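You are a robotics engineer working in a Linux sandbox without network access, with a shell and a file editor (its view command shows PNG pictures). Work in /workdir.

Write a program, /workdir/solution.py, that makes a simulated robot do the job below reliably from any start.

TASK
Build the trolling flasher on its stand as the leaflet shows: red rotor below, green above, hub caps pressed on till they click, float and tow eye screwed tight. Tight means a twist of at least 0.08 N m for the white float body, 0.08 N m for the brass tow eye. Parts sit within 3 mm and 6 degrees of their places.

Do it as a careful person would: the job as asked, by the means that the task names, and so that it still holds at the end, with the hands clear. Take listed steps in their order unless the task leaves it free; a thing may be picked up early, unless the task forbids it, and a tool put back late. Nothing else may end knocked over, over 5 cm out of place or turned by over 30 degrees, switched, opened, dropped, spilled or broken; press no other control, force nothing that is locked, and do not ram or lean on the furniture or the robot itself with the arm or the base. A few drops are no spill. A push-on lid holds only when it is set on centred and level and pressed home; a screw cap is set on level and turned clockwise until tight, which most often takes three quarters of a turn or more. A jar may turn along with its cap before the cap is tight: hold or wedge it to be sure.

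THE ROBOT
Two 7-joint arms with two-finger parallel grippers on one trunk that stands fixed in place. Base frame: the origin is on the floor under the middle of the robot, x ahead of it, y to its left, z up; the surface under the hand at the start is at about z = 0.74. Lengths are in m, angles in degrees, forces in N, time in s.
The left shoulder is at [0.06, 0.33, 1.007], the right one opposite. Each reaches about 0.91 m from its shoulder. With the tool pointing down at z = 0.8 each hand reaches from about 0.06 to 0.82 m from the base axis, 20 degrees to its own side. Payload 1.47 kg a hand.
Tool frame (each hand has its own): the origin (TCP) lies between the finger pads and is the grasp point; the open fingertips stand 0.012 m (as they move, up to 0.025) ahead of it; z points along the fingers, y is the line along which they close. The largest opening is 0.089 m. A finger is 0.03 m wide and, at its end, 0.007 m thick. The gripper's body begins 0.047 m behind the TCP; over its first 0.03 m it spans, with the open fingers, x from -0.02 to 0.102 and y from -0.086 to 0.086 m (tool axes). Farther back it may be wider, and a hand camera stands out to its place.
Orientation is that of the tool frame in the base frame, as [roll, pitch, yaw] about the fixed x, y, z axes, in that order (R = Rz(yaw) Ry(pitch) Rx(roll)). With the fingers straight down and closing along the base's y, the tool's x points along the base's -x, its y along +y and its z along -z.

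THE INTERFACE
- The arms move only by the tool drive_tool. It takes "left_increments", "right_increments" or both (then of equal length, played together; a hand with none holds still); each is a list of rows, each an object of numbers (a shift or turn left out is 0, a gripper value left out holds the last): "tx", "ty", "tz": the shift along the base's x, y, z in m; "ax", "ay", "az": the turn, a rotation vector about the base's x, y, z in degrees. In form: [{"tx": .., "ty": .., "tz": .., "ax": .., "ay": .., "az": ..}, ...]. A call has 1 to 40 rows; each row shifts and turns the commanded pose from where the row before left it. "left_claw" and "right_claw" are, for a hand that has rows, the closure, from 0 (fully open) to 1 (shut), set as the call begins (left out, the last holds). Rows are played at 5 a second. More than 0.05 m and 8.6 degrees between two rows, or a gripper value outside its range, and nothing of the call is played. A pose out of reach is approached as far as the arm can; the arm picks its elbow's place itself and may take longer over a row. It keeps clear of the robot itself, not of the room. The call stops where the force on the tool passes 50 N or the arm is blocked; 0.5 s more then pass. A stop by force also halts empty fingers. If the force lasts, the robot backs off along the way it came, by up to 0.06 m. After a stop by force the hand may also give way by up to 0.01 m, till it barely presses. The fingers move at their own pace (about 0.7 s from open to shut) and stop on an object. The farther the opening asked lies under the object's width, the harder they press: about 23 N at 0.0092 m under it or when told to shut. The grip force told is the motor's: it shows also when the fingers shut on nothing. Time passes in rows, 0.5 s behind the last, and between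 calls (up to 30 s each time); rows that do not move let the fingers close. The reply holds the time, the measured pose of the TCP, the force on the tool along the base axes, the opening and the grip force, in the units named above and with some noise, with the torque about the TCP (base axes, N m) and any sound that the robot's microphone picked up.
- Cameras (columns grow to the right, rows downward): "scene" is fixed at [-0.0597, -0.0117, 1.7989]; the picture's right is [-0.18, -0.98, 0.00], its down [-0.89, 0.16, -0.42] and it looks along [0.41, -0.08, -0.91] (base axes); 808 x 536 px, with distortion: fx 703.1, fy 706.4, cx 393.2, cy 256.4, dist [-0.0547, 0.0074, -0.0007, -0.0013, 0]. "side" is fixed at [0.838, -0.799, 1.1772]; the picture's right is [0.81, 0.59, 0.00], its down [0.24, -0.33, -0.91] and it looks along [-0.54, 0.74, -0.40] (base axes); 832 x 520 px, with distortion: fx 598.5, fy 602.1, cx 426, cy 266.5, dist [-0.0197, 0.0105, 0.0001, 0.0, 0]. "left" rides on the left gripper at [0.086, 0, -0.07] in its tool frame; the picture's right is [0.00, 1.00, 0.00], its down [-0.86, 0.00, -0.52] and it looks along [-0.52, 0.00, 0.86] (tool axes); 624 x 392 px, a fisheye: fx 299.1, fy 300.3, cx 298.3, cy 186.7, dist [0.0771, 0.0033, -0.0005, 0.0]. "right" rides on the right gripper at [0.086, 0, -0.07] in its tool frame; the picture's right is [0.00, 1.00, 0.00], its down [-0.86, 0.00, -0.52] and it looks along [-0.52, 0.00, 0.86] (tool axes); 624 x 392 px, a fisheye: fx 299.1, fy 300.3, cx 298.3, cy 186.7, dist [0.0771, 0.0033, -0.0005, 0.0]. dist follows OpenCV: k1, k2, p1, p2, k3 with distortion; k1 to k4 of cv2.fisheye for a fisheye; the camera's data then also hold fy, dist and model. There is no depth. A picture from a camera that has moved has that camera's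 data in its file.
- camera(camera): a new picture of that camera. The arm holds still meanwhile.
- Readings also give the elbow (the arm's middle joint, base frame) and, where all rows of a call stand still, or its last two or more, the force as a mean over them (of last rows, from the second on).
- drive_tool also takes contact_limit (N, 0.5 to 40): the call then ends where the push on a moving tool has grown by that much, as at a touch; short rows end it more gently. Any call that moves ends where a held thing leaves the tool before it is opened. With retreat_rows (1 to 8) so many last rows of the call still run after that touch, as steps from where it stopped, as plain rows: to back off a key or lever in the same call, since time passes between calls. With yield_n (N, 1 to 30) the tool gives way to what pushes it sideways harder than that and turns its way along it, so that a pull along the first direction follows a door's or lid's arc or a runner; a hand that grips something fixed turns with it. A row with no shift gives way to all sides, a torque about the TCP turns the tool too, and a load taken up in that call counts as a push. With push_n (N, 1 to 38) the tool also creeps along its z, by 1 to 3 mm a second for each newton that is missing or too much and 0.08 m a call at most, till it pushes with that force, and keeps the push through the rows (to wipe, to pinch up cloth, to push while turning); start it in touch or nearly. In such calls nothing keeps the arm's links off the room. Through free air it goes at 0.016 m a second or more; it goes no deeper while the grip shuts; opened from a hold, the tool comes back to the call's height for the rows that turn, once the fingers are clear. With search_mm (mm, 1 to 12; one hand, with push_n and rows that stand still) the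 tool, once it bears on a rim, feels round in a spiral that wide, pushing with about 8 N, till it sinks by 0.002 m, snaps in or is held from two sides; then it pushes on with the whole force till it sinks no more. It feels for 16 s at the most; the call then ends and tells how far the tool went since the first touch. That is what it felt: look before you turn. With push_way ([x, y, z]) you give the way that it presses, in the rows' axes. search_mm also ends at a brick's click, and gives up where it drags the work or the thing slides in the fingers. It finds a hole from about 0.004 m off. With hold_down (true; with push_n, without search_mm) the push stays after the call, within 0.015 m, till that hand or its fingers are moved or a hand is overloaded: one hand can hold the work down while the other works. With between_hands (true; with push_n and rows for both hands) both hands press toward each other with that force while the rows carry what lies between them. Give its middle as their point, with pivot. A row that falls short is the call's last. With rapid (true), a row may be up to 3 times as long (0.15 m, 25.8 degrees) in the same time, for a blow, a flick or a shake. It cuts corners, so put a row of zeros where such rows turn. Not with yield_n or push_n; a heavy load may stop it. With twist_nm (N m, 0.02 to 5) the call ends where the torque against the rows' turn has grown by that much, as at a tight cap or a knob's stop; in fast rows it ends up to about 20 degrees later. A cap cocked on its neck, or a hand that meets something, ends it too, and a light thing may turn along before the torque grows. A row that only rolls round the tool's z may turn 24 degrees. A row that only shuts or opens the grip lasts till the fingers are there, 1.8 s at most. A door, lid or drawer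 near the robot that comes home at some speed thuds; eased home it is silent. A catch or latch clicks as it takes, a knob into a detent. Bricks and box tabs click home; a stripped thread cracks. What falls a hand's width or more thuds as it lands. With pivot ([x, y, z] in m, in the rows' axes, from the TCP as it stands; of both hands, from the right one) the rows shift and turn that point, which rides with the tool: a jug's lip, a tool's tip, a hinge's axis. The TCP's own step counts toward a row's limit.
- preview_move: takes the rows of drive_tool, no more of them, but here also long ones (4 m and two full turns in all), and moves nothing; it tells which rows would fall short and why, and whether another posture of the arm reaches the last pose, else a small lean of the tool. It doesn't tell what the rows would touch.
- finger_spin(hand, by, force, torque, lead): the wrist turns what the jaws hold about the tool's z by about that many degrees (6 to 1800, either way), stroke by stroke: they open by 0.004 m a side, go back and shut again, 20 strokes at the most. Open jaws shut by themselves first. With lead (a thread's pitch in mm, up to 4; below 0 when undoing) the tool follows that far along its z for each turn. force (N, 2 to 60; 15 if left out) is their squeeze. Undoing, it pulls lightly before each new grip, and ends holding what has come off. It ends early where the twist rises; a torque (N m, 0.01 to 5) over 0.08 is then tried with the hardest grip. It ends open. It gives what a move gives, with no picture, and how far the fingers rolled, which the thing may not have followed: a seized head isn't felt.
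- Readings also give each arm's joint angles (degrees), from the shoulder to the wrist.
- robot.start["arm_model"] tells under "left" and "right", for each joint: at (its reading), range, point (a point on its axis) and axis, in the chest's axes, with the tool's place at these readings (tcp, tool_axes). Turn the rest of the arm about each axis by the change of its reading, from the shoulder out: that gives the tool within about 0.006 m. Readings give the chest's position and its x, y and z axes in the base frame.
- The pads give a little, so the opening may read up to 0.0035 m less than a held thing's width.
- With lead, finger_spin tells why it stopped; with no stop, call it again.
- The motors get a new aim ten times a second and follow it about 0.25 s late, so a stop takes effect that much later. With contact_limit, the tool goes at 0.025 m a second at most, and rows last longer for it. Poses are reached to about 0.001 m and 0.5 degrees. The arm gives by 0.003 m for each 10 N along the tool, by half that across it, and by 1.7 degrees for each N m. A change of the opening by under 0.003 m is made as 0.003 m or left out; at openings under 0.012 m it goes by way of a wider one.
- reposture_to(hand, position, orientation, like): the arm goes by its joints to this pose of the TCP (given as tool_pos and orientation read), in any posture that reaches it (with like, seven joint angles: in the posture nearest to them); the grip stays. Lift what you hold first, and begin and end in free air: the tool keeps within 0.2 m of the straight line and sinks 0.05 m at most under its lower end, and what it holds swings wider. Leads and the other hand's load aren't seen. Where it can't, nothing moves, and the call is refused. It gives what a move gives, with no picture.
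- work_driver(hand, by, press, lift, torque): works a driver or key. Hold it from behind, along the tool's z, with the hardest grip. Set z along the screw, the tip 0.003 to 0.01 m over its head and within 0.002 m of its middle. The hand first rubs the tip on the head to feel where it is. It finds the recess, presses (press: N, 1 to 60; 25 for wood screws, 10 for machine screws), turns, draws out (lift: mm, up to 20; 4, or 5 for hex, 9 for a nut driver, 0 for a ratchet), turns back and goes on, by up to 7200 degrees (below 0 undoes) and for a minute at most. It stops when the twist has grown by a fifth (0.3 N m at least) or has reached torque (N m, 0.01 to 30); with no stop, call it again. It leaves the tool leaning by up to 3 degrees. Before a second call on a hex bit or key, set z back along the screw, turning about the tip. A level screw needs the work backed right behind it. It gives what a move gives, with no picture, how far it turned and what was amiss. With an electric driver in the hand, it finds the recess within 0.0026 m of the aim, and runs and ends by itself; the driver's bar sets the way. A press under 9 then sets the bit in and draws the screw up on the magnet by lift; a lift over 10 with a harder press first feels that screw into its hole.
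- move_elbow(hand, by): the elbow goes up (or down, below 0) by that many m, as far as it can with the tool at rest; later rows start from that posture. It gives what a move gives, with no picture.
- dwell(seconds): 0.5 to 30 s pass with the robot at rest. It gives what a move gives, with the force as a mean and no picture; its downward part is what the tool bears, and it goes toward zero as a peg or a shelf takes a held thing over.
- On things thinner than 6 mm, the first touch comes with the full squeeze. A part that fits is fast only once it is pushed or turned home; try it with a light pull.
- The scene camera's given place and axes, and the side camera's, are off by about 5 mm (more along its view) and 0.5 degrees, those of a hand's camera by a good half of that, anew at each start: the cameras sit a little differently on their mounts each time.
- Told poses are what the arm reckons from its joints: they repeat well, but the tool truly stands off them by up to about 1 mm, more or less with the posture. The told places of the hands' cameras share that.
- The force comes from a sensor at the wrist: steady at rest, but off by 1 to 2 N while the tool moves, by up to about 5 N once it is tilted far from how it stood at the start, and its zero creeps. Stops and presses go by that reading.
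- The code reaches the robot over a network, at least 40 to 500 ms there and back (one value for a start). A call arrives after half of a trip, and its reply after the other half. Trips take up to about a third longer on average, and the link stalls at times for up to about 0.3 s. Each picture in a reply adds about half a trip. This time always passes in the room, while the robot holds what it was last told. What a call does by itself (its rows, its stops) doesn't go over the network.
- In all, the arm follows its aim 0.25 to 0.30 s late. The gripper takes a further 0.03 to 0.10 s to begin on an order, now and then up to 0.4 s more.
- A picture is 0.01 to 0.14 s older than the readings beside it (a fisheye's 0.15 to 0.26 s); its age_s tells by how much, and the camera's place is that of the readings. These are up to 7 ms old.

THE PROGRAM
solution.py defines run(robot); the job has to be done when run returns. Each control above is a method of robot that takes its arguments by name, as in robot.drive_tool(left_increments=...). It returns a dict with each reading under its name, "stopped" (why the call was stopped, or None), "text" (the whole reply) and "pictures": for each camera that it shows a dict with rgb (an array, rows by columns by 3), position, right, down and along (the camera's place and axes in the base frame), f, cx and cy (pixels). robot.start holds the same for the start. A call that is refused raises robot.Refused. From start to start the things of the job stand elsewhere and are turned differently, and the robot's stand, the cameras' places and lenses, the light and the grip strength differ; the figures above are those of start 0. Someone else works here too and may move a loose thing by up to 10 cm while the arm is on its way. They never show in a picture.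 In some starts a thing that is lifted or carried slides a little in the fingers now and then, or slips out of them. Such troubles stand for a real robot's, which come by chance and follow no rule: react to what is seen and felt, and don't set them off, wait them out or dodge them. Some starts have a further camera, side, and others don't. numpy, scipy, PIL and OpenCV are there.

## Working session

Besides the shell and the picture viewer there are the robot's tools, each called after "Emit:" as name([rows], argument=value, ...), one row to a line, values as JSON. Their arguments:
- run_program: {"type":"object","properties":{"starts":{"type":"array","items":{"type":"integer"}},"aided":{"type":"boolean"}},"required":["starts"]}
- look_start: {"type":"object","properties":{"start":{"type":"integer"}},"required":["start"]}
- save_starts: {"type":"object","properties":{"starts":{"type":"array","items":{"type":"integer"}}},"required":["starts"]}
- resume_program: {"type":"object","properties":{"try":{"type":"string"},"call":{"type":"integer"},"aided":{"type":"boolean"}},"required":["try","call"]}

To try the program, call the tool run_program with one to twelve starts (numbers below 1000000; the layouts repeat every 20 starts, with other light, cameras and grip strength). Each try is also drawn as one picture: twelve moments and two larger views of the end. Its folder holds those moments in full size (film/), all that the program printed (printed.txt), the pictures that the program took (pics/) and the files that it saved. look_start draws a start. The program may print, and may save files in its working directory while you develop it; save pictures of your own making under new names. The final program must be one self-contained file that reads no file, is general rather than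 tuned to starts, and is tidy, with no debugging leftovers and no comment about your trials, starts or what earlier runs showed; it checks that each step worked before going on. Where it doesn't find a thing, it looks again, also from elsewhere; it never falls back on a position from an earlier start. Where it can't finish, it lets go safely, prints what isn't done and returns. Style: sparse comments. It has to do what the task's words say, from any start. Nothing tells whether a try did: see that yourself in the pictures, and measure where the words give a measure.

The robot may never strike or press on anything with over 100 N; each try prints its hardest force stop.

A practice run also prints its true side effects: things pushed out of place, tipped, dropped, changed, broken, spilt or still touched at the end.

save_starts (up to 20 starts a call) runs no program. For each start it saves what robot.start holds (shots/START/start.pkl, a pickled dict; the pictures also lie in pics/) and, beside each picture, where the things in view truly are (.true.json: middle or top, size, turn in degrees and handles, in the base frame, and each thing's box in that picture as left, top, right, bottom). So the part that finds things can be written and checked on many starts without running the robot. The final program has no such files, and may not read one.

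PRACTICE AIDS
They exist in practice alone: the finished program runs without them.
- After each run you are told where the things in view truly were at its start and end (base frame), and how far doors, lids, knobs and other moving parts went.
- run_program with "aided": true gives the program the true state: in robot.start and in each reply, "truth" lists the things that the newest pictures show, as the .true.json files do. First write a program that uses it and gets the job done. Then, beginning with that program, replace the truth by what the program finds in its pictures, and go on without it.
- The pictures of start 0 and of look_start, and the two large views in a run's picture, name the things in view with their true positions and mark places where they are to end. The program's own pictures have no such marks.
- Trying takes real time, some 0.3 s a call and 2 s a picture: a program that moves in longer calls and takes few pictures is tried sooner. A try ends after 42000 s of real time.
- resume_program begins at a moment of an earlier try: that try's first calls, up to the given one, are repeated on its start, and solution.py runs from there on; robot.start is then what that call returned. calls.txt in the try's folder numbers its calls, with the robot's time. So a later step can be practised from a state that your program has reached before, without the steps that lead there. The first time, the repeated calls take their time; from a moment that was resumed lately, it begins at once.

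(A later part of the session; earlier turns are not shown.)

```bash
cd /workdir; cat src/i_hand.py
```

```text
OPEN = 88.9
STILL = [{}]
# The twist (N m) from which a screwed part is tight.
TIGHT = 0.08


class Setback(Exception):
    """Something went wrong that another attempt may mend."""


class Lost(Setback):
    """Things no longer lie where they were seen."""


class Blocked(Setback):
    """An arm finds no way from where it is."""


def line(A, B, step, degrees=6.0):
    far, turned_by = gap(A, B)
    count = max(1, math.ceil(max(far / step, turned_by / degrees) - 1e-6))
    return [between(A, B, (k + 1) / count) for k in range(count)]


def backed(T, distance):
    return shifted(T, -distance * T[:3, 2])


class Hand:
    """One arm with its gripper and camera. Openings are in mm."""

    def __init__(self, rig, name, chain):
        self.rig, self.name, self.chain = rig, name, chain
        self.side = 1 if name == 'left' else -1
        self.mount, self.cast, self.bias = MOUNT, 0.0, np.zeros(3)
        self.held = self.grip = self.width = self.sets = self.sent = None
        self.tried = []

    def read(self, reply):
        R = Rotation.from_euler('xyz', reply[self.name + '_orientation'], degrees=True).as_matrix()
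        self.told = pose(R, reply[self.name + '_tool_pos'])
        self.q = np.array(reply[self.name + '_joint angles'])
        self.opening = reply[self.name + '_opening'] / MM
        self.force = np.array(reply[self.name + '_wrist_force'])
        self.moment = np.array(reply[self.name + '_moment'])

    @property
    def T(self):
        """The tool's pose, as its camera's data have it."""
        return shifted(self.told, self.bias)

    @property
    def order(self):
        """The pose that the arm has been told to keep. Rows count from here."""
        return shifted(self.sent, self.bias)

    @property
    def other(self):
        return self.rig.hands[OTHER[self.name]]

    @property
    def load(self):
        """The held part, as a list of (shape, pose in the tool frame)."""
        return [(self.held.shape, self.grip)] if self.held else []

    def stance(self, T=None, q=None, opening=None):
        return Stance(self.chain, self.T if T is None else T, self.q if q is None else q,
                      self.opening if opening is None else opening, self.load)

    def call(self, name, path, **arguments):
        """Makes a call that moves along the path. Returns why it was stopped, if it was."""
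        stopped = self.rig.call(name, **arguments)['stopped'] or ''
        if stopped: note('stopped', self.name, stopped[:150], self.force, self.moment)
        if "row's line" in stopped:
            fine = path[:1] + [S for A, B in itertools.pairwise(path) for S in line(A, B, 0.3 * MM, 0.3)]
            self.sent = shifted(min(fine, key=lambda S: np.dot(gap(S, self.T), (1 / MM, 1))), -self.bias)
        else:
            self.sent = self.told if stopped or 'push_n' in arguments else shifted(path[-1], -self.bias)
        for hand in (self, self.other):
            if hand.held and (hand.opening < min(hand.width / 3, 1) or hand is self and 'left the' in stopped):
                kind, hand.held = hand.held, None
                raise Lost(f'the {kind.name} slipped out of the fingers')
        return stopped

    def drive(self, poses, opening=None, rest=0, **options):
        """Goes through the poses. Returns why it was stopped, if it was."""
        poses = [self.order, *poses]
        rows = [dict(zip(('tx', 'ty', 'tz', 'ax', 'ay', 'az'), np.r_[B[:3, 3] - A[:3, 3], turn_of(B @ inv(A))].tolist()))
                for A, B in itertools.pairwise(poses)] + STILL * rest
        poses += poses[-1:] * rest
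        if opening is not None:
            options[self.name + '_claw'] = float(np.clip(1 - opening / OPEN, 0, 1))
        for k in range(0, len(rows), 40):
            stopped = self.call('drive_tool', poses[k:k + 41], **{self.name + '_increments': rows[k:k + 40]}, **options)
            if stopped:
                return stopped
        return ''

    def feel(self, goal, step, limit):
        """A straight move that ends at a touch. Tells whether there was one."""
        return bool(self.drive(line(self.order, goal, step), contact_limit=limit))

    def glide(self, goal):
        """A straight move through free air."""
        for leeway in (0.002, 0.006):
            if self.drive(line(self.order, goal, 0.025, 8)):
                break
            if gap(self.T, goal)[0] < leeway:
                return
            note('glide off', (self.T[:3, 3] - goal[:3, 3]) / MM, self.force)
            self.sent = self.told
        raise Lost(f'the {self.name} arm was held up')

    def jaws(self, opening):
        self.drive([], opening, rest=1)

    def let_go(self, opening=None):
        self.held = None
        self.jaws(opening or max(self.width, self.opening) + 2 * LEEWAY)

    @contextlib.contextmanager
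    def leaving(self, opening, way):
        """Whatever happens within, the part stays where it is, and the hand opens and draws back."""
        self.held = None
        try:
            yield
        finally:
            self.jaws(opening)
            self.glide(shifted(self.order, way))

    def reposture(self, T, q):
        """Goes to the posture by the joints. Where the robot declines, rows take it along the same way."""
        angles = Rotation.from_matrix(T[:3, :3]).as_euler('xyz', degrees=True).tolist()
        for share in (0.25, 0.33, 0.5, 1):
            try:
                stopped = self.call('reposture_to', [T], hand=self.name, position=(T[:3, 3] - self.bias).tolist(),
                                    orientation=angles, like=q.tolist())
                break
            except self.rig.robot.Refused:
                note('reposture refused', share, self.q, q)
                steps = np.linspace(self.q, self.q + share * (q - self.q), 8)
                poses = self.chain.forward(steps)[0]
                poses[:, :3, 3] += self.order[:3, 3] - poses[0, :3, 3]
                stopped = self.drive([S for A, B in itertools.pairwise(poses) for S in line(A, B, 0.025, 7)])
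                if stopped:
                    break
        if np.abs(self.q - q).max() > 12: note('posture off', self.q, q)
        if stopped or gap(self.T, T)[0] > 0.01:
            self.sent = self.told
            raise Setback(f'the {self.name} arm was held up')

    def look(self):
        view = View(self.rig.robot.camera(camera=self.name)['pictures'][self.name], self.cast)
        view.tool = view.T @ inv(MOUNT)
        self.bias = view.tool[:3, 3] - self.told[:3, 3]
        view.T = view.tool @ self.mount
        view.hands = gripper(view.tool, self.opening + 0.8)[:2] + gripper(self.other.T, self.other.opening + 0.8)
        return view

    def tune(self, views):
        """Learns the camera's place and colours from some of its views with open fingers, and corrects these."""
        self.mount, self.cast = calibrate(views, self.opening + 0.8), colour_cast([view.rgb for view in views])
        for view in views:
            view.T, view.cast = view.tool @ self.mount, self.cast
        return views


class Turning:
    """A hand that turns the part between its fingers about its axis. Angles count clockwise from mid-stroke."""

    def __init__(self, hand, part, middle=0):
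        self.hand, self.centre, self.axis = hand, part[:3, 3], part[:3, 2]
        hand.drive([], rest=3)
        self.middle, self.idle = turned(hand.T, turn(self.axis * -middle), self.centre), self.twist

    @property
    def reached(self):
        return -turn_of(self.hand.order @ inv(self.middle)) @ self.axis

    @property
    def twist(self):
        return (self.hand.moment + np.cross(self.hand.T[:3, 3] - self.centre, self.hand.force)) @ self.axis

    def to(self, goal, step, sunk=0.0, **options):
        angles = np.linspace(self.reached, goal, math.ceil(abs(goal - self.reached) / step) + 1)[1:]
        poses = [shifted(turned(self.middle, turn(self.axis * -a), self.centre), self.axis * -sunk) for a in angles]
        return self.hand.drive(poses, **options)

    def regrip(self, start, opening):
        hand = self.hand
        hand.jaws(opening)
        hand.sent = hand.told
        upright = angle(hand.T[:3, 2], -self.axis) < 10
        if self.to(start, 22.5 if upright else 8, rest=3, rapid=upright):
            raise Setback(f'the {hand.name} arm was held up')
        self.idle = self.twist
        hand.jaws(0)
        if abs(hand.opening - hand.width) > 2.5:
            raise Lost('the fingers missed the part to be turned')

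    def screw(self, span, opening, turns, deeper=0.0):
        """Turns stroke by stroke, slowly once it is stiff, with new grips that lie deeper. Tells whether it became tight."""
        twist, stiff, stopped = 0, 0, False
        for _ in range(round(turns * 360 / span) + 60):
            if self.reached > span / 2 - 1:
                turns -= span / 360
                if turns < 0:
                    break
                self.middle, deeper = shifted(self.middle, self.axis * -deeper), 0
                self.regrip(-span / 2, opening)
            if stopped or twist > 0.045:
                stopped = self.to(min(self.reached + 3, span / 2), 4, 0.003, rest=3)
            else:
                stopped = self.to(span / 2, 8.4 if span > 90 else 3, 0.0015, rest=3, twist_nm=0.075)
            before, twist = twist, self.twist - self.idle
            stiff += twist > 0.045
            note('stroke', turns, self.reached, twist, self.hand.force, self.hand.opening, self.hand.T[:3, 3] / MM)
            if twist > 1.6 * TIGHT or min(before, twist) > 1.45 * TIGHT or stiff > 20:
                break
        return twist > 1.2 * TIGHT


class Rig:
    def __init__(self, robot):
        self.robot, start = robot, robot.start
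        chest = pose(Rotation.from_matrix(np.array(start['chest axes']).T).as_matrix(), start['chest position'])
        self.hands = {name: Hand(self, name, Chain(start['arm_model'][name], chest)) for name in HANDS}
        self.sounds = ''
        for hand in self.hands.values():
            hand.read(start)
            hand.sent = hand.told

    def call(self, name, **arguments):
        self.reply = reply = getattr(self.robot, name)(**arguments)
        self.sounds += str(reply.get('heard', ''))
        if 'heard' in reply: note('heard', reply['heard'])
        for hand in self.hands.values():
            hand.read(reply)
        return reply


# --------------------------------------------------------- keeping clear

# Straight moves by which a hand gets into free air: back along its fingers, out to its own side, and up.
WAYS_OUT = np.array([(0, 0, 0), (0, 0, 3), (4, 0, 0), (0, 0, 7), (9, 0, 0), (0, 7, 2), (0, 0, 12), (8, 0, 8), (3, 13, 5),
                     (0, 0, 18)]) / 100
BALL_SIDES = unit([[0, 0, -1], [0.87, 0, -0.5], [0, 1, -0.1], [0.7, 0.7, -0.2], [0, -1, -0.3]])


def apart(these, those, reach):
    """Least distance between two lists of (shape, pose), up to `reach`."""
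    if not those:
        return reach
    middles, radii = np.array([apply(T, s.middle) for s, T in those]), np.array([s.radius for s, _ in those])
    for shape, T in these:
        back = inv(T)
        outside = np.linalg.norm(np.maximum(np.abs(apply(back, middles) - shape.middle) - shape.half, 0), axis=1)
        for k in np.flatnonzero(outside < radii + reach):
            other, S = those[k][0], back @ those[k][1]
            reach = other.nearest(apply(inv(S), shape.vertices), shape.nearest(apply(S, other.cloud), reach))
    return reach


class Stance:
    """The room that an arm takes up, with its gripper and what that holds."""

    def __init__(self, chain, T, q, opening, load=()):
        self.bodies = gripper(T, opening) + [(shape, T @ grip) for shape, grip in load]
        self.balls = chain.balls(q)


class Space:
    """What a hand has to keep clear of: the room, some bodies, and stances of the other arm."""

    def __init__(self, room, bodies, others=()):
        self.room, self.bodies, self.others = room, bodies, others

    def of_points(self, points, reach=0.004):
        flat = points.reshape(-1, 3)
        d, low, high = self.room.distance(flat), flat.min(0), flat.max(0)
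        for shape, T in self.bodies:
            middle = apply(T, shape.middle)
            if norm(middle - np.clip(middle, low, high)) < shape.radius + reach:
                local = apply(inv(T), flat)
                near = (np.abs(local - shape.middle) < shape.half + reach).all(1)
                d[near] = np.minimum(d[near], shape.distance(local[near]))
        return d.reshape(points.shape[:-1])

    def of_bodies(self, bodies, reach):
        for shape, T in bodies:
            reach = min(reach, self.room.distance(apply(T, shape.cloud)).min())
        return apart(bodies, self.bodies, reach) if reach > -MM else reach

    def tall(self):
        points = np.vstack([np.empty((0, 3))] + [apply(T, shape.cloud[::6]) for shape, T in self.bodies])
        return points[points[:, 2] > TABLE + 0.06]

    def of_arms(self, stance, reach):
        points = stance.balls[ARM_BALLS, None] + (BALL_RADII[ARM_BALLS, None, None] + 0.01) * BALL_SIDES
        reach = min(reach, self.room.above(points).min())
        reach = (cdist(self.tall, stance.balls[:10]) - BALL_RADII[:10]).min(initial=reach)
        for other in self.others:
            gaps = cdist(stance.balls, other.balls) - BALL_RADII[:, None] - BALL_RADII
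            reach = min(reach, gaps[ARM_BALLS[:, None] | ARM_BALLS].min())
        return reach

    def from_others(self, stance, reach):
        reach = self.of_arms(stance, reach)
        for other in self.others:
            reach = apart(stance.bodies, other.bodies, reach + 0.006) - 0.006 if reach > -MM else reach
        return reach

    def clearance(self, stance, reach=0.012):
        reach = self.from_others(stance, reach)
        return self.of_bodies(stance.bodies, reach) if reach > -MM else reach

    def open_spots(self):
        """The places on the table or a tray, one for each hand, with the most level room round them."""
        middle = self.room.stand[:3, 3]
        spots = middle + box(np.arange(-0.25, 0.1, 0.015), np.arange(-0.45, 0.46, 0.015), (0, 0.012))
        spots = spots[(spots[:, 0] > 0.28) & (np.abs(spots[:, 1] - middle[1]) > 0.13)]
        level, room = np.ones(len(spots), bool), -0.06 * np.linalg.norm(spots - middle, axis=1)
        for radius in np.arange(0.01, 0.085, 0.01):
            ring = spots[level, None] + lathe((radius, 0.006), sides=20)
            level[level] = ((np.abs(self.of_points(ring, 0.007) - 0.006) < MM) & self.room.allows(ring)).all(1)
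            room += 0.01 * level
            if not level.any():
                break
        return [spots[np.where((spots[:, 1] > middle[1]) == left, room, -1).argmax()] for left in (True, False)]

    def way_out(self, hand):
        """The roomiest way, aside and then up, for a hand that is hemmed in."""
        best, found = -np.inf, []
        if self.clearance(hand.stance(), 0.03) < 0.025:
            for far, yaw in [(0, 0), *itertools.product((0.03, 0.06, 0.1), range(0, 360, 30))]:
                aside = shifted(hand.T, far * turn(Z * yaw) @ X)
                above, room = shifted(aside, Z * 0.07), 0.008
                if hand.chain.goes_on(hand.q, aside) and hand.chain.goes_on(hand.q, above):
                    for T in line(hand.T, aside, 0.01) + line(aside, above, 0.01):
                        room = self.clearance(hand.stance(T), room) if room > best else room
                    if room > best + 0.3 * MM:
                        best, found = room, [aside, above]
        return found

    def route(self, hand, goal, roundabout=False):
        """Legs to the goal: (pose, None) for a straight move, (pose, joint angles) for a move by the joints.

        A roundabout way leads through one more posture, which is sought at random.
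        """
        ends = hand.T, goal
        ways = np.array([[shifted(backed(T, back), [0, out * hand.side, up]) for back, out, up in WAYS_OUT] for T in ends])
        qs, costs = (a.reshape(2, len(WAYS_OUT), -1) for a in hand.chain.solve(ways.reshape(-1, 4, 4)))
        usable = np.isfinite(costs[..., 0]) & (np.abs(qs - qs[:, :1]).max(2) < 60)
        if not usable[1, 0]:
            return None
        qs[0], usable[0, 0] = hand.q + qs[0] - qs[0, 0], True
        margins = [self.clearance(hand.stance(T, q)) for T, q in zip(ends, qs[:, 0])]
        if margins[1] < MM:
            return None

        def straight(P, Q, q, margin):
            return all(self.clearance(hand.stance(T, q)) > margin for T in line(P, Q, 0.012))

        @functools.cache
        def leads_out(end, k):
            return (self.clearance(hand.stance(ways[end, k], qs[end, k])) > 0.01
                    and straight(ends[end], ways[end, k], qs[end, k], min(margins[end], 0.005) - MM))

        def swung(qa, qb, widening):
            count = int(np.abs((qb - qa) * [1, 1, 1, 1, 0.6, 0.6, 0.4]).max() / 2.5) + 3
            steps = np.linspace(qa, qb, count)
            poses = hand.chain.forward(steps)[0]
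            points = poses[:, :3, 3]
            stray = np.linalg.norm(points - np.linspace(points[0], points[-1], count), axis=1).max()
            if stray > 0.18 or points[:, 2].min() < points[[0, -1], 2].min() - 0.04:
                return False
            order = np.argsort(np.arange(1, count - 1) * 0.618 % 1) + 1
            needed = 0.009 + widening * np.minimum(order, count - 1 - order).clip(max=5)
            return all(self.clearance(hand.stance(poses[k], steps[k]), room + MM) > room for k, room in zip(order, needed))

        far, turned_by = gap(*ends)
        if far < 0.3 * MM and turned_by < 0.3:
            return []
        if (far < 0.08 and turned_by < 30 and np.abs(hand.q - qs[1, 0]).max() < 45 and not locks(hand.q, qs[1, 0])
                and straight(*ends, qs[1, 0], min(margins) - 2 * MM)):
            return [(goal, None)]
        detours = np.linalg.norm(WAYS_OUT, axis=1) + WAYS_OUT.any(1) * (0.06 + locks(qs, qs[:, :1]))
        pairs = sorted(itertools.product(*map(np.flatnonzero, usable)), key=lambda k: detours[0, k[0]] + detours[1, k[1]])
        attempts = ((a, b, widening) for widening in ((0,) if roundabout else (0.003, 0))
                    for a, b in pairs if leads_out(0, a) and leads_out(1, b))
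        rng = np.random.default_rng(0)
        for a, b, widening in itertools.islice(itertools.cycle(attempts), 800) if roundabout else attempts:
            swings = [(ways[1, b], qs[1, b])]
            if roundabout:
                via = qs[0, a] + rng.random() * (qs[1, b] - qs[0, a]) + rng.normal(size=7) * [22, 20, 0, 22, 25, 22, 30]
                via = np.clip(via, *(hand.chain.range + [15, -15]).T)
                swings.insert(0, (hand.chain.forward(via[None])[0][0], via))
                if via[3] < 40 or self.clearance(hand.stance(*swings[0]), 0.025) < 0.02:
                    continue
            if all(swung(qa, qb, widening) for qa, qb in itertools.pairwise([qs[0, a]] + [q for _, q in swings])):
                return [(ways[0, a], None)] * bool(a) + swings + [(goal, None)] * bool(b)
        return None
```

```bash
cd /workdir; cat src/f_find.py src/h_arm.py; cat tmp/s6.py
```

```text
# ----------------------------------------------------------- finding parts

TABLE = 0.74


def orientations(axes, spins, period=360, along=Z):
    """Rotations that point `along` all round the sphere, each with several turns about it."""
    k = np.arange(axes)
    tilt, azimuth = np.arccos(1 - 2 * k / (axes - 1)), k * 2.39996
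    spin = Rotation.from_rotvec(np.outer(np.arange(spins) * period / spins, Z), degrees=True).as_matrix()
    R = Rotation.from_euler('yz', np.c_[tilt, azimuth]).as_matrix()[:, None] @ spin
    return R.reshape(-1, 3, 3) @ (np.eye(3) if along is Z else swing(along, Z))


SIGHTS = orientations(120, 1)[:, :, 2]


class Kind:
    """A sort of part.

    `core` (mm) is the middle of its thickest piece, which has the colour `colour` and looks `girth` mm thick.
    It repeats itself every `spin` degrees about its z (0: round) and lies at rest with one of `ups` upward.
    """

    def __init__(self, name, shape, colour, core, girth, turns, spin, ups):
        self.name, self.shape, self.colour = name, shape, colour
        self.sort = name.split()[-1]
        self.core, self.girth, self.turns, self.spin, self.ups = np.array(core) * MM, girth, turns, spin, ups
        probes = []
        for c in set(shape.colours):
            skin = shape.skin[shape.skin[:, 6] == c]
            skin = skin[np.lexsort(np.round(skin[:, [0, 3, 4, 5]].T / [[0.001], [0.7], [0.7], [0.7]]))]
            probes.append(skin[np.unique(np.linspace(0, len(skin) - 1, 56).astype(int))])
            probes[-1][:, 7] *= skin[:, 7].sum() / probes[-1][:, 7].sum() / MM ** 2 * (0.5 if c == PALE else 1)
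        probes = np.vstack(probes)
        self.probes, self.probe_colours = probes[:, :3] - self.core, probes[:, 6].astype(int)
        self.probe_areas = np.array([np.maximum(probes[:, 3:6] @ sight, 0) * probes[:, 7]
                                     * ~shape.hides(sight, probes[:, :3]) for sight in SIGHTS])
        height = {'vane': 11, 'hub': 11.5, 'cap': 1.5}.get(self.sort)
        self.flip = height and pose(turn(X * 180), Z * height * MM)


class Thing:
    def __init__(self, kind, T, lie='free', merit=0.0):
        self.kind, self.shape, self.T, self.lie, self.merit = kind, kind.shape, T, lie, merit

    @property
    def core(self):
        return apply(self.T, self.kind.core)


VANE_TURNS, DISC_TURNS = orientations(260, 12, along=X), orientations(60, 1)
KINDS = {kind.name: kind for kind in [
    Kind('keel', KEEL, GOLD, (0, 0, 16), (4, 20), orientations(150, 8, 180), 180, (Z, X, Y)),
    Kind('bead', BEAD, PINK, (0, 0, 6), (3, 10), DISC_TURNS, 0, (Z, X)),
    Kind('float', FLOAT, PALE, (0, 0, 25), (8, 20), orientations(500, 1), 0, (Z,)),
    Kind('eye', EYE, GOLD, (0, 0, 17), (2.4, 16), orientations(80, 6, 180), 180, (Z, unit([0, 0.97, -0.22]))),
    *[kind for name, colour in (('red', RED), ('green', GREEN)) for kind in (
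        Kind(name + ' hub', hub_shape(colour), colour, (0, 0, 7), (7, 34), DISC_TURNS, 90, (Z, -Z)),
        Kind(name + ' cap', cap_shape(colour), colour, (0, 0, 2), (7, 28), DISC_TURNS, 0, (Z, -Z)),
        Kind(name + ' vane', vane_shape(colour), colour, (1.5, 0, 4), (3, 13), VANE_TURNS, 360, ()))]]}


def judge(shape, T, views, offsets=None):
    """How well the pictures bear a pose out.

    Gives a merit, the shares of its colours and of its edges that are there, and the edges' part of the merit.
    """
    sums = np.full(4, 1e-6)
    for k, view in enumerate(views):
        S = T if offsets is None else shifted(T, offsets[k])
        uv, colours, area = view.cover(shape, S)
        weight = area * np.where(colours == PALE, 0.5, 1) * np.where(view.free(colours, (uv[:, 1], uv[:, 0])), 1, 0.5)
        sums[:2] += view.agreement(uv, colours) @ weight, weight.sum()
        line = Outline(view, shape, S)
        if len(line.uv) > 3:
            line.measure(2)
            weight = line.weight * shape.spacing * np.where(line.outer | (line.colour == HOLE), 1, 0.5)
            sums[2:] += (line.strength * np.exp(-(line.offset / 0.9) ** 2)) @ weight, weight.sum()
    agree, area, found, length = sums / len(views)
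    return agree + 3 * (found - 0.4 * length), (1 + agree / area) / 2, found / length, found - 0.4 * length


def rough_merit(kind, R, core, views, room=None):
    """Colour agreement for many poses at once, given by rotation and place of the core."""
    points = core[:, None] + kind.probes @ R.transpose(0, 2, 1)
    merit = 0
    for view in views:
        areas = kind.probe_areas[((view.eye - core.mean(0)) @ R @ SIGHTS.T).argmax(1)]
        merit = merit + (view.agreement((view.project(points) + 0.5).astype(int), kind.probe_colours) * areas).sum(1)
    merit = merit / len(views)
    sunk = np.maximum(0, -room.support(points[:, ::2]).min(1) / MM - 2) if room else 0
    return merit - np.abs(merit) * np.minimum(0.04 * sunk, 1)


def guesses(kind, core, views, room, R, count, flat=False):
    """Distinct poses near a place that the colours speak for, starting from the rotations R."""
    rng, found = np.random.default_rng(0), []
    merit = rough_merit(kind, R, np.tile(core, (len(R), 1)), views, room)
    while len(found) < count and merit.max() > -1e9:
        best, place = R[merit.argmax()], core
        alike = R[:, :, 2] @ best[:, 2] > 0.85
        if kind.spin > 90:
            side = R[:, :, 0] @ best[:, 0]
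            alike &= (np.abs(side) if kind.spin == 180 else side) > 0.85
        merit[alike] = -np.inf
        for size in (1, 1, 0.7, 0.5, 0.3, 0.2):
            steps = rng.normal(size=(40, 6)) * size * (np.arange(40) > 0)[:, None] * ((0, 0, 1, 1, 1, 0) if flat else 1)
            tried = Rotation.from_rotvec(steps[:, :3] * 8, degrees=True).as_matrix() @ best
            places = place + steps[:, 3:] * 2.5 * MM
            value = rough_merit(kind, tried, places, views, room)
            best, place = tried[value.argmax()], places[value.argmax()]
        found.append((value.max(), kind, pose(best, place - best @ kind.core), 'flat' if flat else 'free'))
    return found


def candidates(kind, core, views, room):
    """Rough poses of a part near a place: lying anyhow, flat on a support, or in a socket."""
    lowest = ((kind.shape.vertices - kind.core) @ kind.turns[:, 2].T).min(0) + core[2]
    found = guesses(kind, core, views, room, kind.turns[lowest > min(TABLE - 0.015, np.quantile(lowest, 0.8))], 6)
    for up, level in itertools.product(kind.ups, room.LEVELS):
        height = level - ((kind.shape.vertices - kind.core) @ up).min()
        if abs(height - core[2]) < 0.014:
            yaws = [0] if kind.spin <= 90 and abs(up[2]) == 1 else range(0, 360, 12)
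            R = np.array([turn(Z * yaw) @ swing(up, Z) for yaw in yaws])
            found += guesses(kind, np.r_[core[:2], height], views, room, R, 1, flat=True)
    seats = [T for T in room.seats(kind) if norm(apply(T, kind.core) - core) < 0.014]
    return found, [(kind, T, 'seated') for T in seats]


def best_spin(kind, T, views):
    """A hub's turn about its axis: where its four holes are darkest."""
    spins = np.arange(0, 90, 3.0)
    a = np.radians(spins[:, None] + 90 * np.arange(4)).ravel()
    up = (views[0].eye - T[:3, 3]) @ T[:3, 2] > 0
    points = apply(T, np.c_[HOLE_RADIUS * np.cos(a), HOLE_RADIUS * np.sin(a), np.full(len(a), 0.0117 * up)])
    light = 0
    for view in views:
        seen = view.shows(points) & ~kind.shape.hides(apply(inv(T), view.eye), apply(inv(T), points))
        value = np.log(sample(view.signal, view.project(points))[:, 0] + 8)
        if seen.any():
            light = light + np.where(seen, value - value[seen].mean(), 0)
    light = np.broadcast_to(light, len(a)).reshape(-1, 4).sum(1)
    return T @ pose(turn(Z * spins[sum(np.roll(light, k) for k in range(-3, 4)).argmin()]))


SLACKS = {'free': (5, 5, 5, 20, 20, 20), 'flat': (5, 5, 0.3, 0.2, 0.2, 20), 'seated': (3, 3, 0.4, 1.5, 1.5, 4),
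          'built': (2, 2, 1, 3, 3, 3)}


def settle(kind, T, lie, views, room):
    """Fits a rough pose closely. A pose that is at rest counts for more, one that floats or sinks in for less."""
    T = refine(kind.shape, T, views, (4, 3, 2), SLACKS[lie], play=0.7)[0]
    if kind.spin == 90:
        T = best_spin(kind, T, views)
    T, offsets = refine(kind.shape, T, views, (2.5, 2, 2), SLACKS[lie], play=0.7)
    merit, colours, edges, _ = judge(kind.shape, T, views, offsets)
    clear = 0 if lie == 'seated' else room.support(apply(T, kind.shape.cloud)).min() / MM
    merit *= (1 if lie == 'free' else 1.06) - np.clip(0.04 * (abs(clear) - 1.5), 0, 0.15 if clear > 0 else 0.9)
    return Thing(kind, T, lie, merit if colours > 0.7 and edges > 0.3 else 0)


def identify(kinds, core, views, room, known=None, thorough=False):
    """The kind and pose that explain the pictures best near a place."""
    rough, poses = [], [(known.kind, known.T, known.lie)] if known else []
    for kind in kinds:
        found, seated = candidates(kind, core, views, room)
        rough += found
        poses += seated
        for shift in (X, -X, Y, -Y, Z, -Z) if thorough else ():
            rough += candidates(kind, core + 7 * MM * shift, views, room)[0]
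    rough.sort(key=lambda r: -r[0])
    rough = [r[1:] for r in rough if r[0] >= rough[0][0] - 0.3 * abs(rough[0][0])]
    poses += [r for r in rough if r[2] == 'free'][:16 if thorough else 4] + [r for r in rough if r[2] == 'flat'][:3]
    best = max((settle(*p, views, room) for p in poses), key=lambda thing: thing.merit)
    if best.kind.flip is None:
        return best
    return max(best, settle(best.kind, best.T @ best.kind.flip, 'free', views, room), key=lambda thing: thing.merit)


def upside_down(kind, T, views):
    """Whether a hub's or cap's boss is on its other face, by its outline and by where the bore's dark mouth lies."""
    def merit(S):
        _, colours, _, edges = judge(kind.shape, S, views)
        mouths = 0
        for view in views:
            rise = unit(view.eye - S[:3, 3]) @ S[:3, 2]
            z = kind.shape.vertices[:, 2].max() / MM * (rise > 0)
            points = apply(S, lathe((1, z), (5.3, z), sides=12) * MM)
            if abs(rise) > 0.2 and view.shows(points).all():
                light = np.log(sample(view.signal, view.project(points))[:, 0] + 8)
                mouths += light[12:].mean() - light[:12].mean()
        return 2000 * colours + 3 * edges + 60 * mouths

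    if kind.sort in ('hub', 'cap'): note('flip', merit(T @ kind.flip) - merit(T))
    return kind.sort in ('hub', 'cap') and merit(T @ kind.flip) > merit(T) + 15


def views_of(point, views, count=5):
    seeing = [v for v in views if v.shows(point[None], 10, 8 * MM)[0]]
    return sorted(seeing, key=lambda v: norm(v.eye - point))[:count]


def patches(colour, views, allowed):
    """Middles and half widths (mm) of the unexplained patches of a colour, widest first."""
    depth = []
    for view in views:
        share = view.share(colour) + (view.share(ORANGE) if colour == PALE else 0)
        mask = cv2.morphologyEx(((share > 0.5) & view.free(colour)).astype(np.uint8), cv2.MORPH_CLOSE, np.ones((3, 3)))
        depth.append(cv2.GaussianBlur(cv2.distanceTransform(mask, cv2.DIST_L2, 5), (0, 0), 1))

    def width(points):
        widths = np.full((len(views), len(points)), np.nan)
        for view, d, row in zip(views, depth, widths):
            far = np.linalg.norm(points - view.eye, axis=1)
            if far.min() < 0.45:
                seen = view.shows(points, 6) & (far < 0.45)
                row[seen] = (sample(d, view.project(points)) * far / view.focal[0] / MM)[seen]
        count = np.isfinite(widths).sum(0)
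        return np.where(count > 1, (np.nansum(np.sqrt(widths), 0) / np.maximum(count, 1)) ** 2, 0)

    found = []
    for view, d in zip(views, depth):
        v, u = np.nonzero((d == cv2.dilate(d, np.ones((15, 15)))) & (d > (6 if colour == PALE else 2)))
        rough = view.on_level(np.c_[u, v], TABLE + 0.015)
        for k in np.flatnonzero(allowed(rough) & (np.linalg.norm(rough - view.eye, axis=1) < 0.42)):
            if any(norm(np.cross(p - view.eye, unit(rough[k] - view.eye))) < (w + 3) * MM for p, w in found):
                continue
            points = view.on_level(np.c_[u, v][k], TABLE + np.arange(3, 60, 3) * MM)
            points = points[width(points).argmax()] + 2 * MM * box(*[range(-2, 3)] * 3)
            widths = width(points)
            if widths.max() > 2.4 and allowed(points[widths.argmax()][None])[0]:
                found.append((points[widths.argmax()], widths.max()))
    return sorted(found, key=lambda f: -f[1])


def find_things(kinds, views, room):
    things = []
    for view in views:
        uv = np.moveaxis(np.indices(view.size[::-1] // 4)[::-1], 0, -1) * 4 + 2
        outside = cv2.resize(1 - room.allows(view.on_level(uv, TABLE)).astype(np.uint16), view.size.tolist(),
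                             interpolation=cv2.INTER_NEAREST)
        view.claimed |= outside << PALE | outside << GOLD
    for colour in (RED, GREEN, PINK, PALE, GOLD):
        tried = []
        while any(kind.colour == colour for kind in kinds):
            before = len(things)
            for core, width in patches(colour, views, room.allows):
                fitting = [k for k in kinds if k.girth[0] < width < k.girth[1]
                           and (k.colour == colour or (k.sort, colour) == ('eye', PALE))]
                near = views_of(core, views)
                taken = any(t.shape.distance(apply(inv(t.T), core[None]))[0] < 2 * MM for t in things)
                if not fitting or len(near) < 2 or taken or any(norm(core - p) < 5 * MM for p in tried):
                    continue
                tried.append(core)
                thing = identify(fitting, core, near, room)
                if thing.merit > 60:
                    things.append(thing)
                    for view in views:
                        view.claim(thing.shape, thing.T)
            if len(things) == before:
                break
    return things


# -------------------------------------------------------------------- arms

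HOME = np.array([0, 0, 0, 110, 0, 70, 0.0])
DOWN = np.diag([-1.0, 1.0, -1.0])


def lean_and_yaw(R):
    """Splits tool orientations into a lean from straight down (rotation vector) and a yaw."""
    z = R[..., 2]
    axis = np.cross(-Z, z)
    lean = unit(axis + 1e-9 * X) * np.degrees(np.arctan2(np.linalg.norm(axis, axis=-1), -z[..., 2]))[..., None]
    upright = Rotation.from_rotvec(-lean, degrees=True).as_matrix() @ R @ DOWN
    return lean, np.degrees(np.arctan2(upright[..., 1, 0], upright[..., 0, 0]))


def locks(qa, qb):
    """Whether the wrist comes straight between two postures. Rows wind the arm up there."""
    return np.minimum(np.abs(qa[..., 5]), np.abs(qb[..., 5])) * np.sign(qa[..., 5] * qb[..., 5]) < 8


class Chain:
    """Kinematics of one arm, for many postures at once."""

    def __init__(self, model, chest):
        self.at, self.range = np.array(model['at']), np.array(model['range'])
        self.axes = unit(np.array(model['axis'])) @ chest[:3, :3].T
        self.points = apply(chest, np.array(model['point']))
        self.tool = chest @ pose(Rotation.from_matrix(np.array(model['tool_axes']).T).as_matrix(), model['tcp'])
        self.skew = np.array([np.cross(np.eye(3), a) for a in self.axes])
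        self.shoulder = self.points[0]
        T, _, axes = self.forward(HOME[None])
        self.home_azimuth = heading(T[0, :3, 3] - self.shoulder)
        self.home_yaw = lean_and_yaw(T[0, :3, :3])[1]
        self.sense = np.sign(axes[0, [0, 6], 2])

    def forward(self, q):
        a = np.radians(q - self.at)[..., None, None]
        turns = np.eye(3) + np.sin(a) * self.skew + (1 - np.cos(a)) * (self.skew @ self.skew)
        R, p = np.broadcast_to(np.eye(3), (len(q), 3, 3)), np.zeros((len(q), 3))
        points, axes = np.empty((len(q), 7, 3)), np.empty((len(q), 7, 3))
        for i in range(7):
            points[:, i], axes[:, i] = R @ self.points[i] + p, R @ self.axes[i]
            R = R @ turns[:, i]
            p = points[:, i] - R @ self.points[i]
        T = np.zeros((len(q), 4, 4))
        T[:, :3, :3], T[:, :3, 3], T[:, 3, 3] = R @ self.tool[:3, :3], R @ self.tool[:3, 3] + p, 1
        return T, points, axes

    def azimuth(self, T):
        wrist = T[..., :3, 3] - 0.22 * T[..., :3, 2] - self.shoulder
        return np.degrees(np.arctan2(wrist[..., 1], wrist[..., 0]))

    def roll(self, T):
        """Yaw of the tool from the middle of the wrist's range."""
        return wrap(lean_and_yaw(T[..., :3, :3])[1] - self.home_yaw - self.azimuth(T) + self.home_azimuth)

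    def descend(self, q, goals):
        pull = np.array([0, 0, 2e-5, 0, 3e-6, 0, 0])
        for _ in range(18):
            T, points, axes = self.forward(q)
            miss = np.c_[goals[:, :3, 3] - T[:, :3, 3],
                         0.2 * Rotation.from_matrix(goals[:, :3, :3] @ T[:, :3, :3].transpose(0, 2, 1)).as_rotvec()]
            J = np.concatenate([np.cross(axes, T[:, None, :3, 3] - points), 0.2 * axes], 2)
            H = J @ J.transpose(0, 2, 1) + np.diag(pull + 1e-4)
            step = np.linalg.solve(H, J @ miss[..., None] - (10 * pull * np.radians(q))[..., None])[..., 0]
            q = q + np.degrees(step) * np.minimum(1, 0.5 / (np.abs(step).max(1, keepdims=True) + 1e-9))
            q = np.c_[np.clip(q, *self.range.T)[:, :6], wrap(q[:, 6])]
        room = np.minimum(q - self.range[:, 0], self.range[:, 1] - q)
        cost = 2 * (np.maximum(0, 1 - room / [45, 45, 45, 25, 45, 45, 45]) ** 2).sum(1) + (q[:, 4] / 110) ** 2
        cost += 3 * np.maximum(0, 1 - np.abs(q[:, 5]) / 25) + np.maximum(0, 1 - q[:, 3] / 60) ** 2 * 8
        bad = (np.linalg.norm(miss, axis=1) > 0.005) | (room.min(1) < 9) | (q[:, 3] < 30) | (np.abs(q[:, 2]) > 35)
        return q, np.where(bad, np.inf, cost)

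    def solve(self, goals):
        """Elbow-up postures for the tool poses, and a cost for each (infinite where out of reach)."""
        seed = np.tile(HOME, (len(goals), 1))
        seed[:, 0] = self.sense[0] * wrap(self.azimuth(goals) - self.home_azimuth)
        seed[:, 6] = self.sense[1] * self.roll(goals)
        q, cost = self.descend(seed, goals)
        twisted = np.flatnonzero(np.abs(q[:, 4]) > 90)
        if len(twisted):
            seed = q[twisted] * [1, 1, 1, 1, 1, -1, 1] - np.sign(q[twisted, 4:5]) * [0, 0, 0, 0, 180, 0, 180]
            other, other_cost = self.descend(seed, goals[twisted])
            better = other_cost < cost[twisted]
            q[twisted[better]], cost[twisted[better]] = other[better], other_cost[better]
        return q, cost

    def posture(self, T):
        q, cost = self.solve(T[None])
        return q[0] if np.isfinite(cost[0]) else None

    def goes_on(self, q, T):
        """Whether rows take the arm from this posture to a pose nearby."""
        there = self.posture(T)
        return there is not None and np.abs(there - q).max() < 45

    def balls(self, q):
        """Middles of the balls (of BALL_RADII) that stand for the arm and its gripper."""
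        (T,), (p,), (axes,) = self.forward(q[None])
        forearm = axes[4] * np.sign(axes[4] @ (p[4] - p[3]))
        return np.vstack([(p[1] + p[2]) / 2, p[2], p[3], p[4] - np.outer([0.32, 0.24, 0.16, 0.08, 0], forearm),
                          apply(T, [[0, 0, -0.25], [0, 0, -0.17], [0, 0, -0.08], [0, 0, -0.01], [0.086, 0, -0.075]])])


BALL_RADII = np.array([70, 80, 85, 70, 65, 65, 70, 70, 55, 50, 90, 50, 30]) * MM
ARM_BALLS = np.arange(len(BALL_RADII)) < 8


import sys,glob,re; sys.path[:0]=['/workdir/dev','/workdir']
from aims import *
from sol import *
import types
kind=KINDS['bead']; E=[]
for f in sorted(glob.glob('tmp/held/*.pkl')):
    d=pickle.load(open(f,'rb'))
    if d['kind']!='bead' or d['z']<2.5: continue
    Th=d['T']; T=shifted(Th@d['grip'],Th[:3,:3]@d['shift']*MM); views=d['views']; s=unit(views[0].eye-apply(T,kind.core))
    up=d['depth']+0.3 if d['depth']<5 else d['depth']-6.1
    zt=apply(T,kind.core)[2]+up*MM
    hand=types.SimpleNamespace(held=kind,T=Th,grip=d['grip'],name='x',opening=14)
    S=fit_held(hand,views,0.25)[0]; N=Th@d['grip']
    e=[-up,(apply(N,kind.core)[2]-zt)/MM,(apply(S,kind.core)[2]-zt)/MM]
    A=np.arange(-5,8,0.5); M=np.array([judge(kind.shape,shifted(S,s*a*MM),views[1:])[0] for a in A])
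    a0=(apply(N,kind.core)-apply(S,kind.core))@s/MM
    for c,centre in ((0.3,0),(0.3,a0),(1,a0),(1,0)):
        a=A[(M-c*(A-centre)**2).argmax()]; e.append(e[2]+a*s[2])
    E.append(e)
    if np.abs(e[2:]).max()>1.3: print(f[9:-4],np.round(e,1))
E=np.array(E); print(E.mean(0).round(2),E.std(0).round(2),np.abs(E).max(0).round(1))
```

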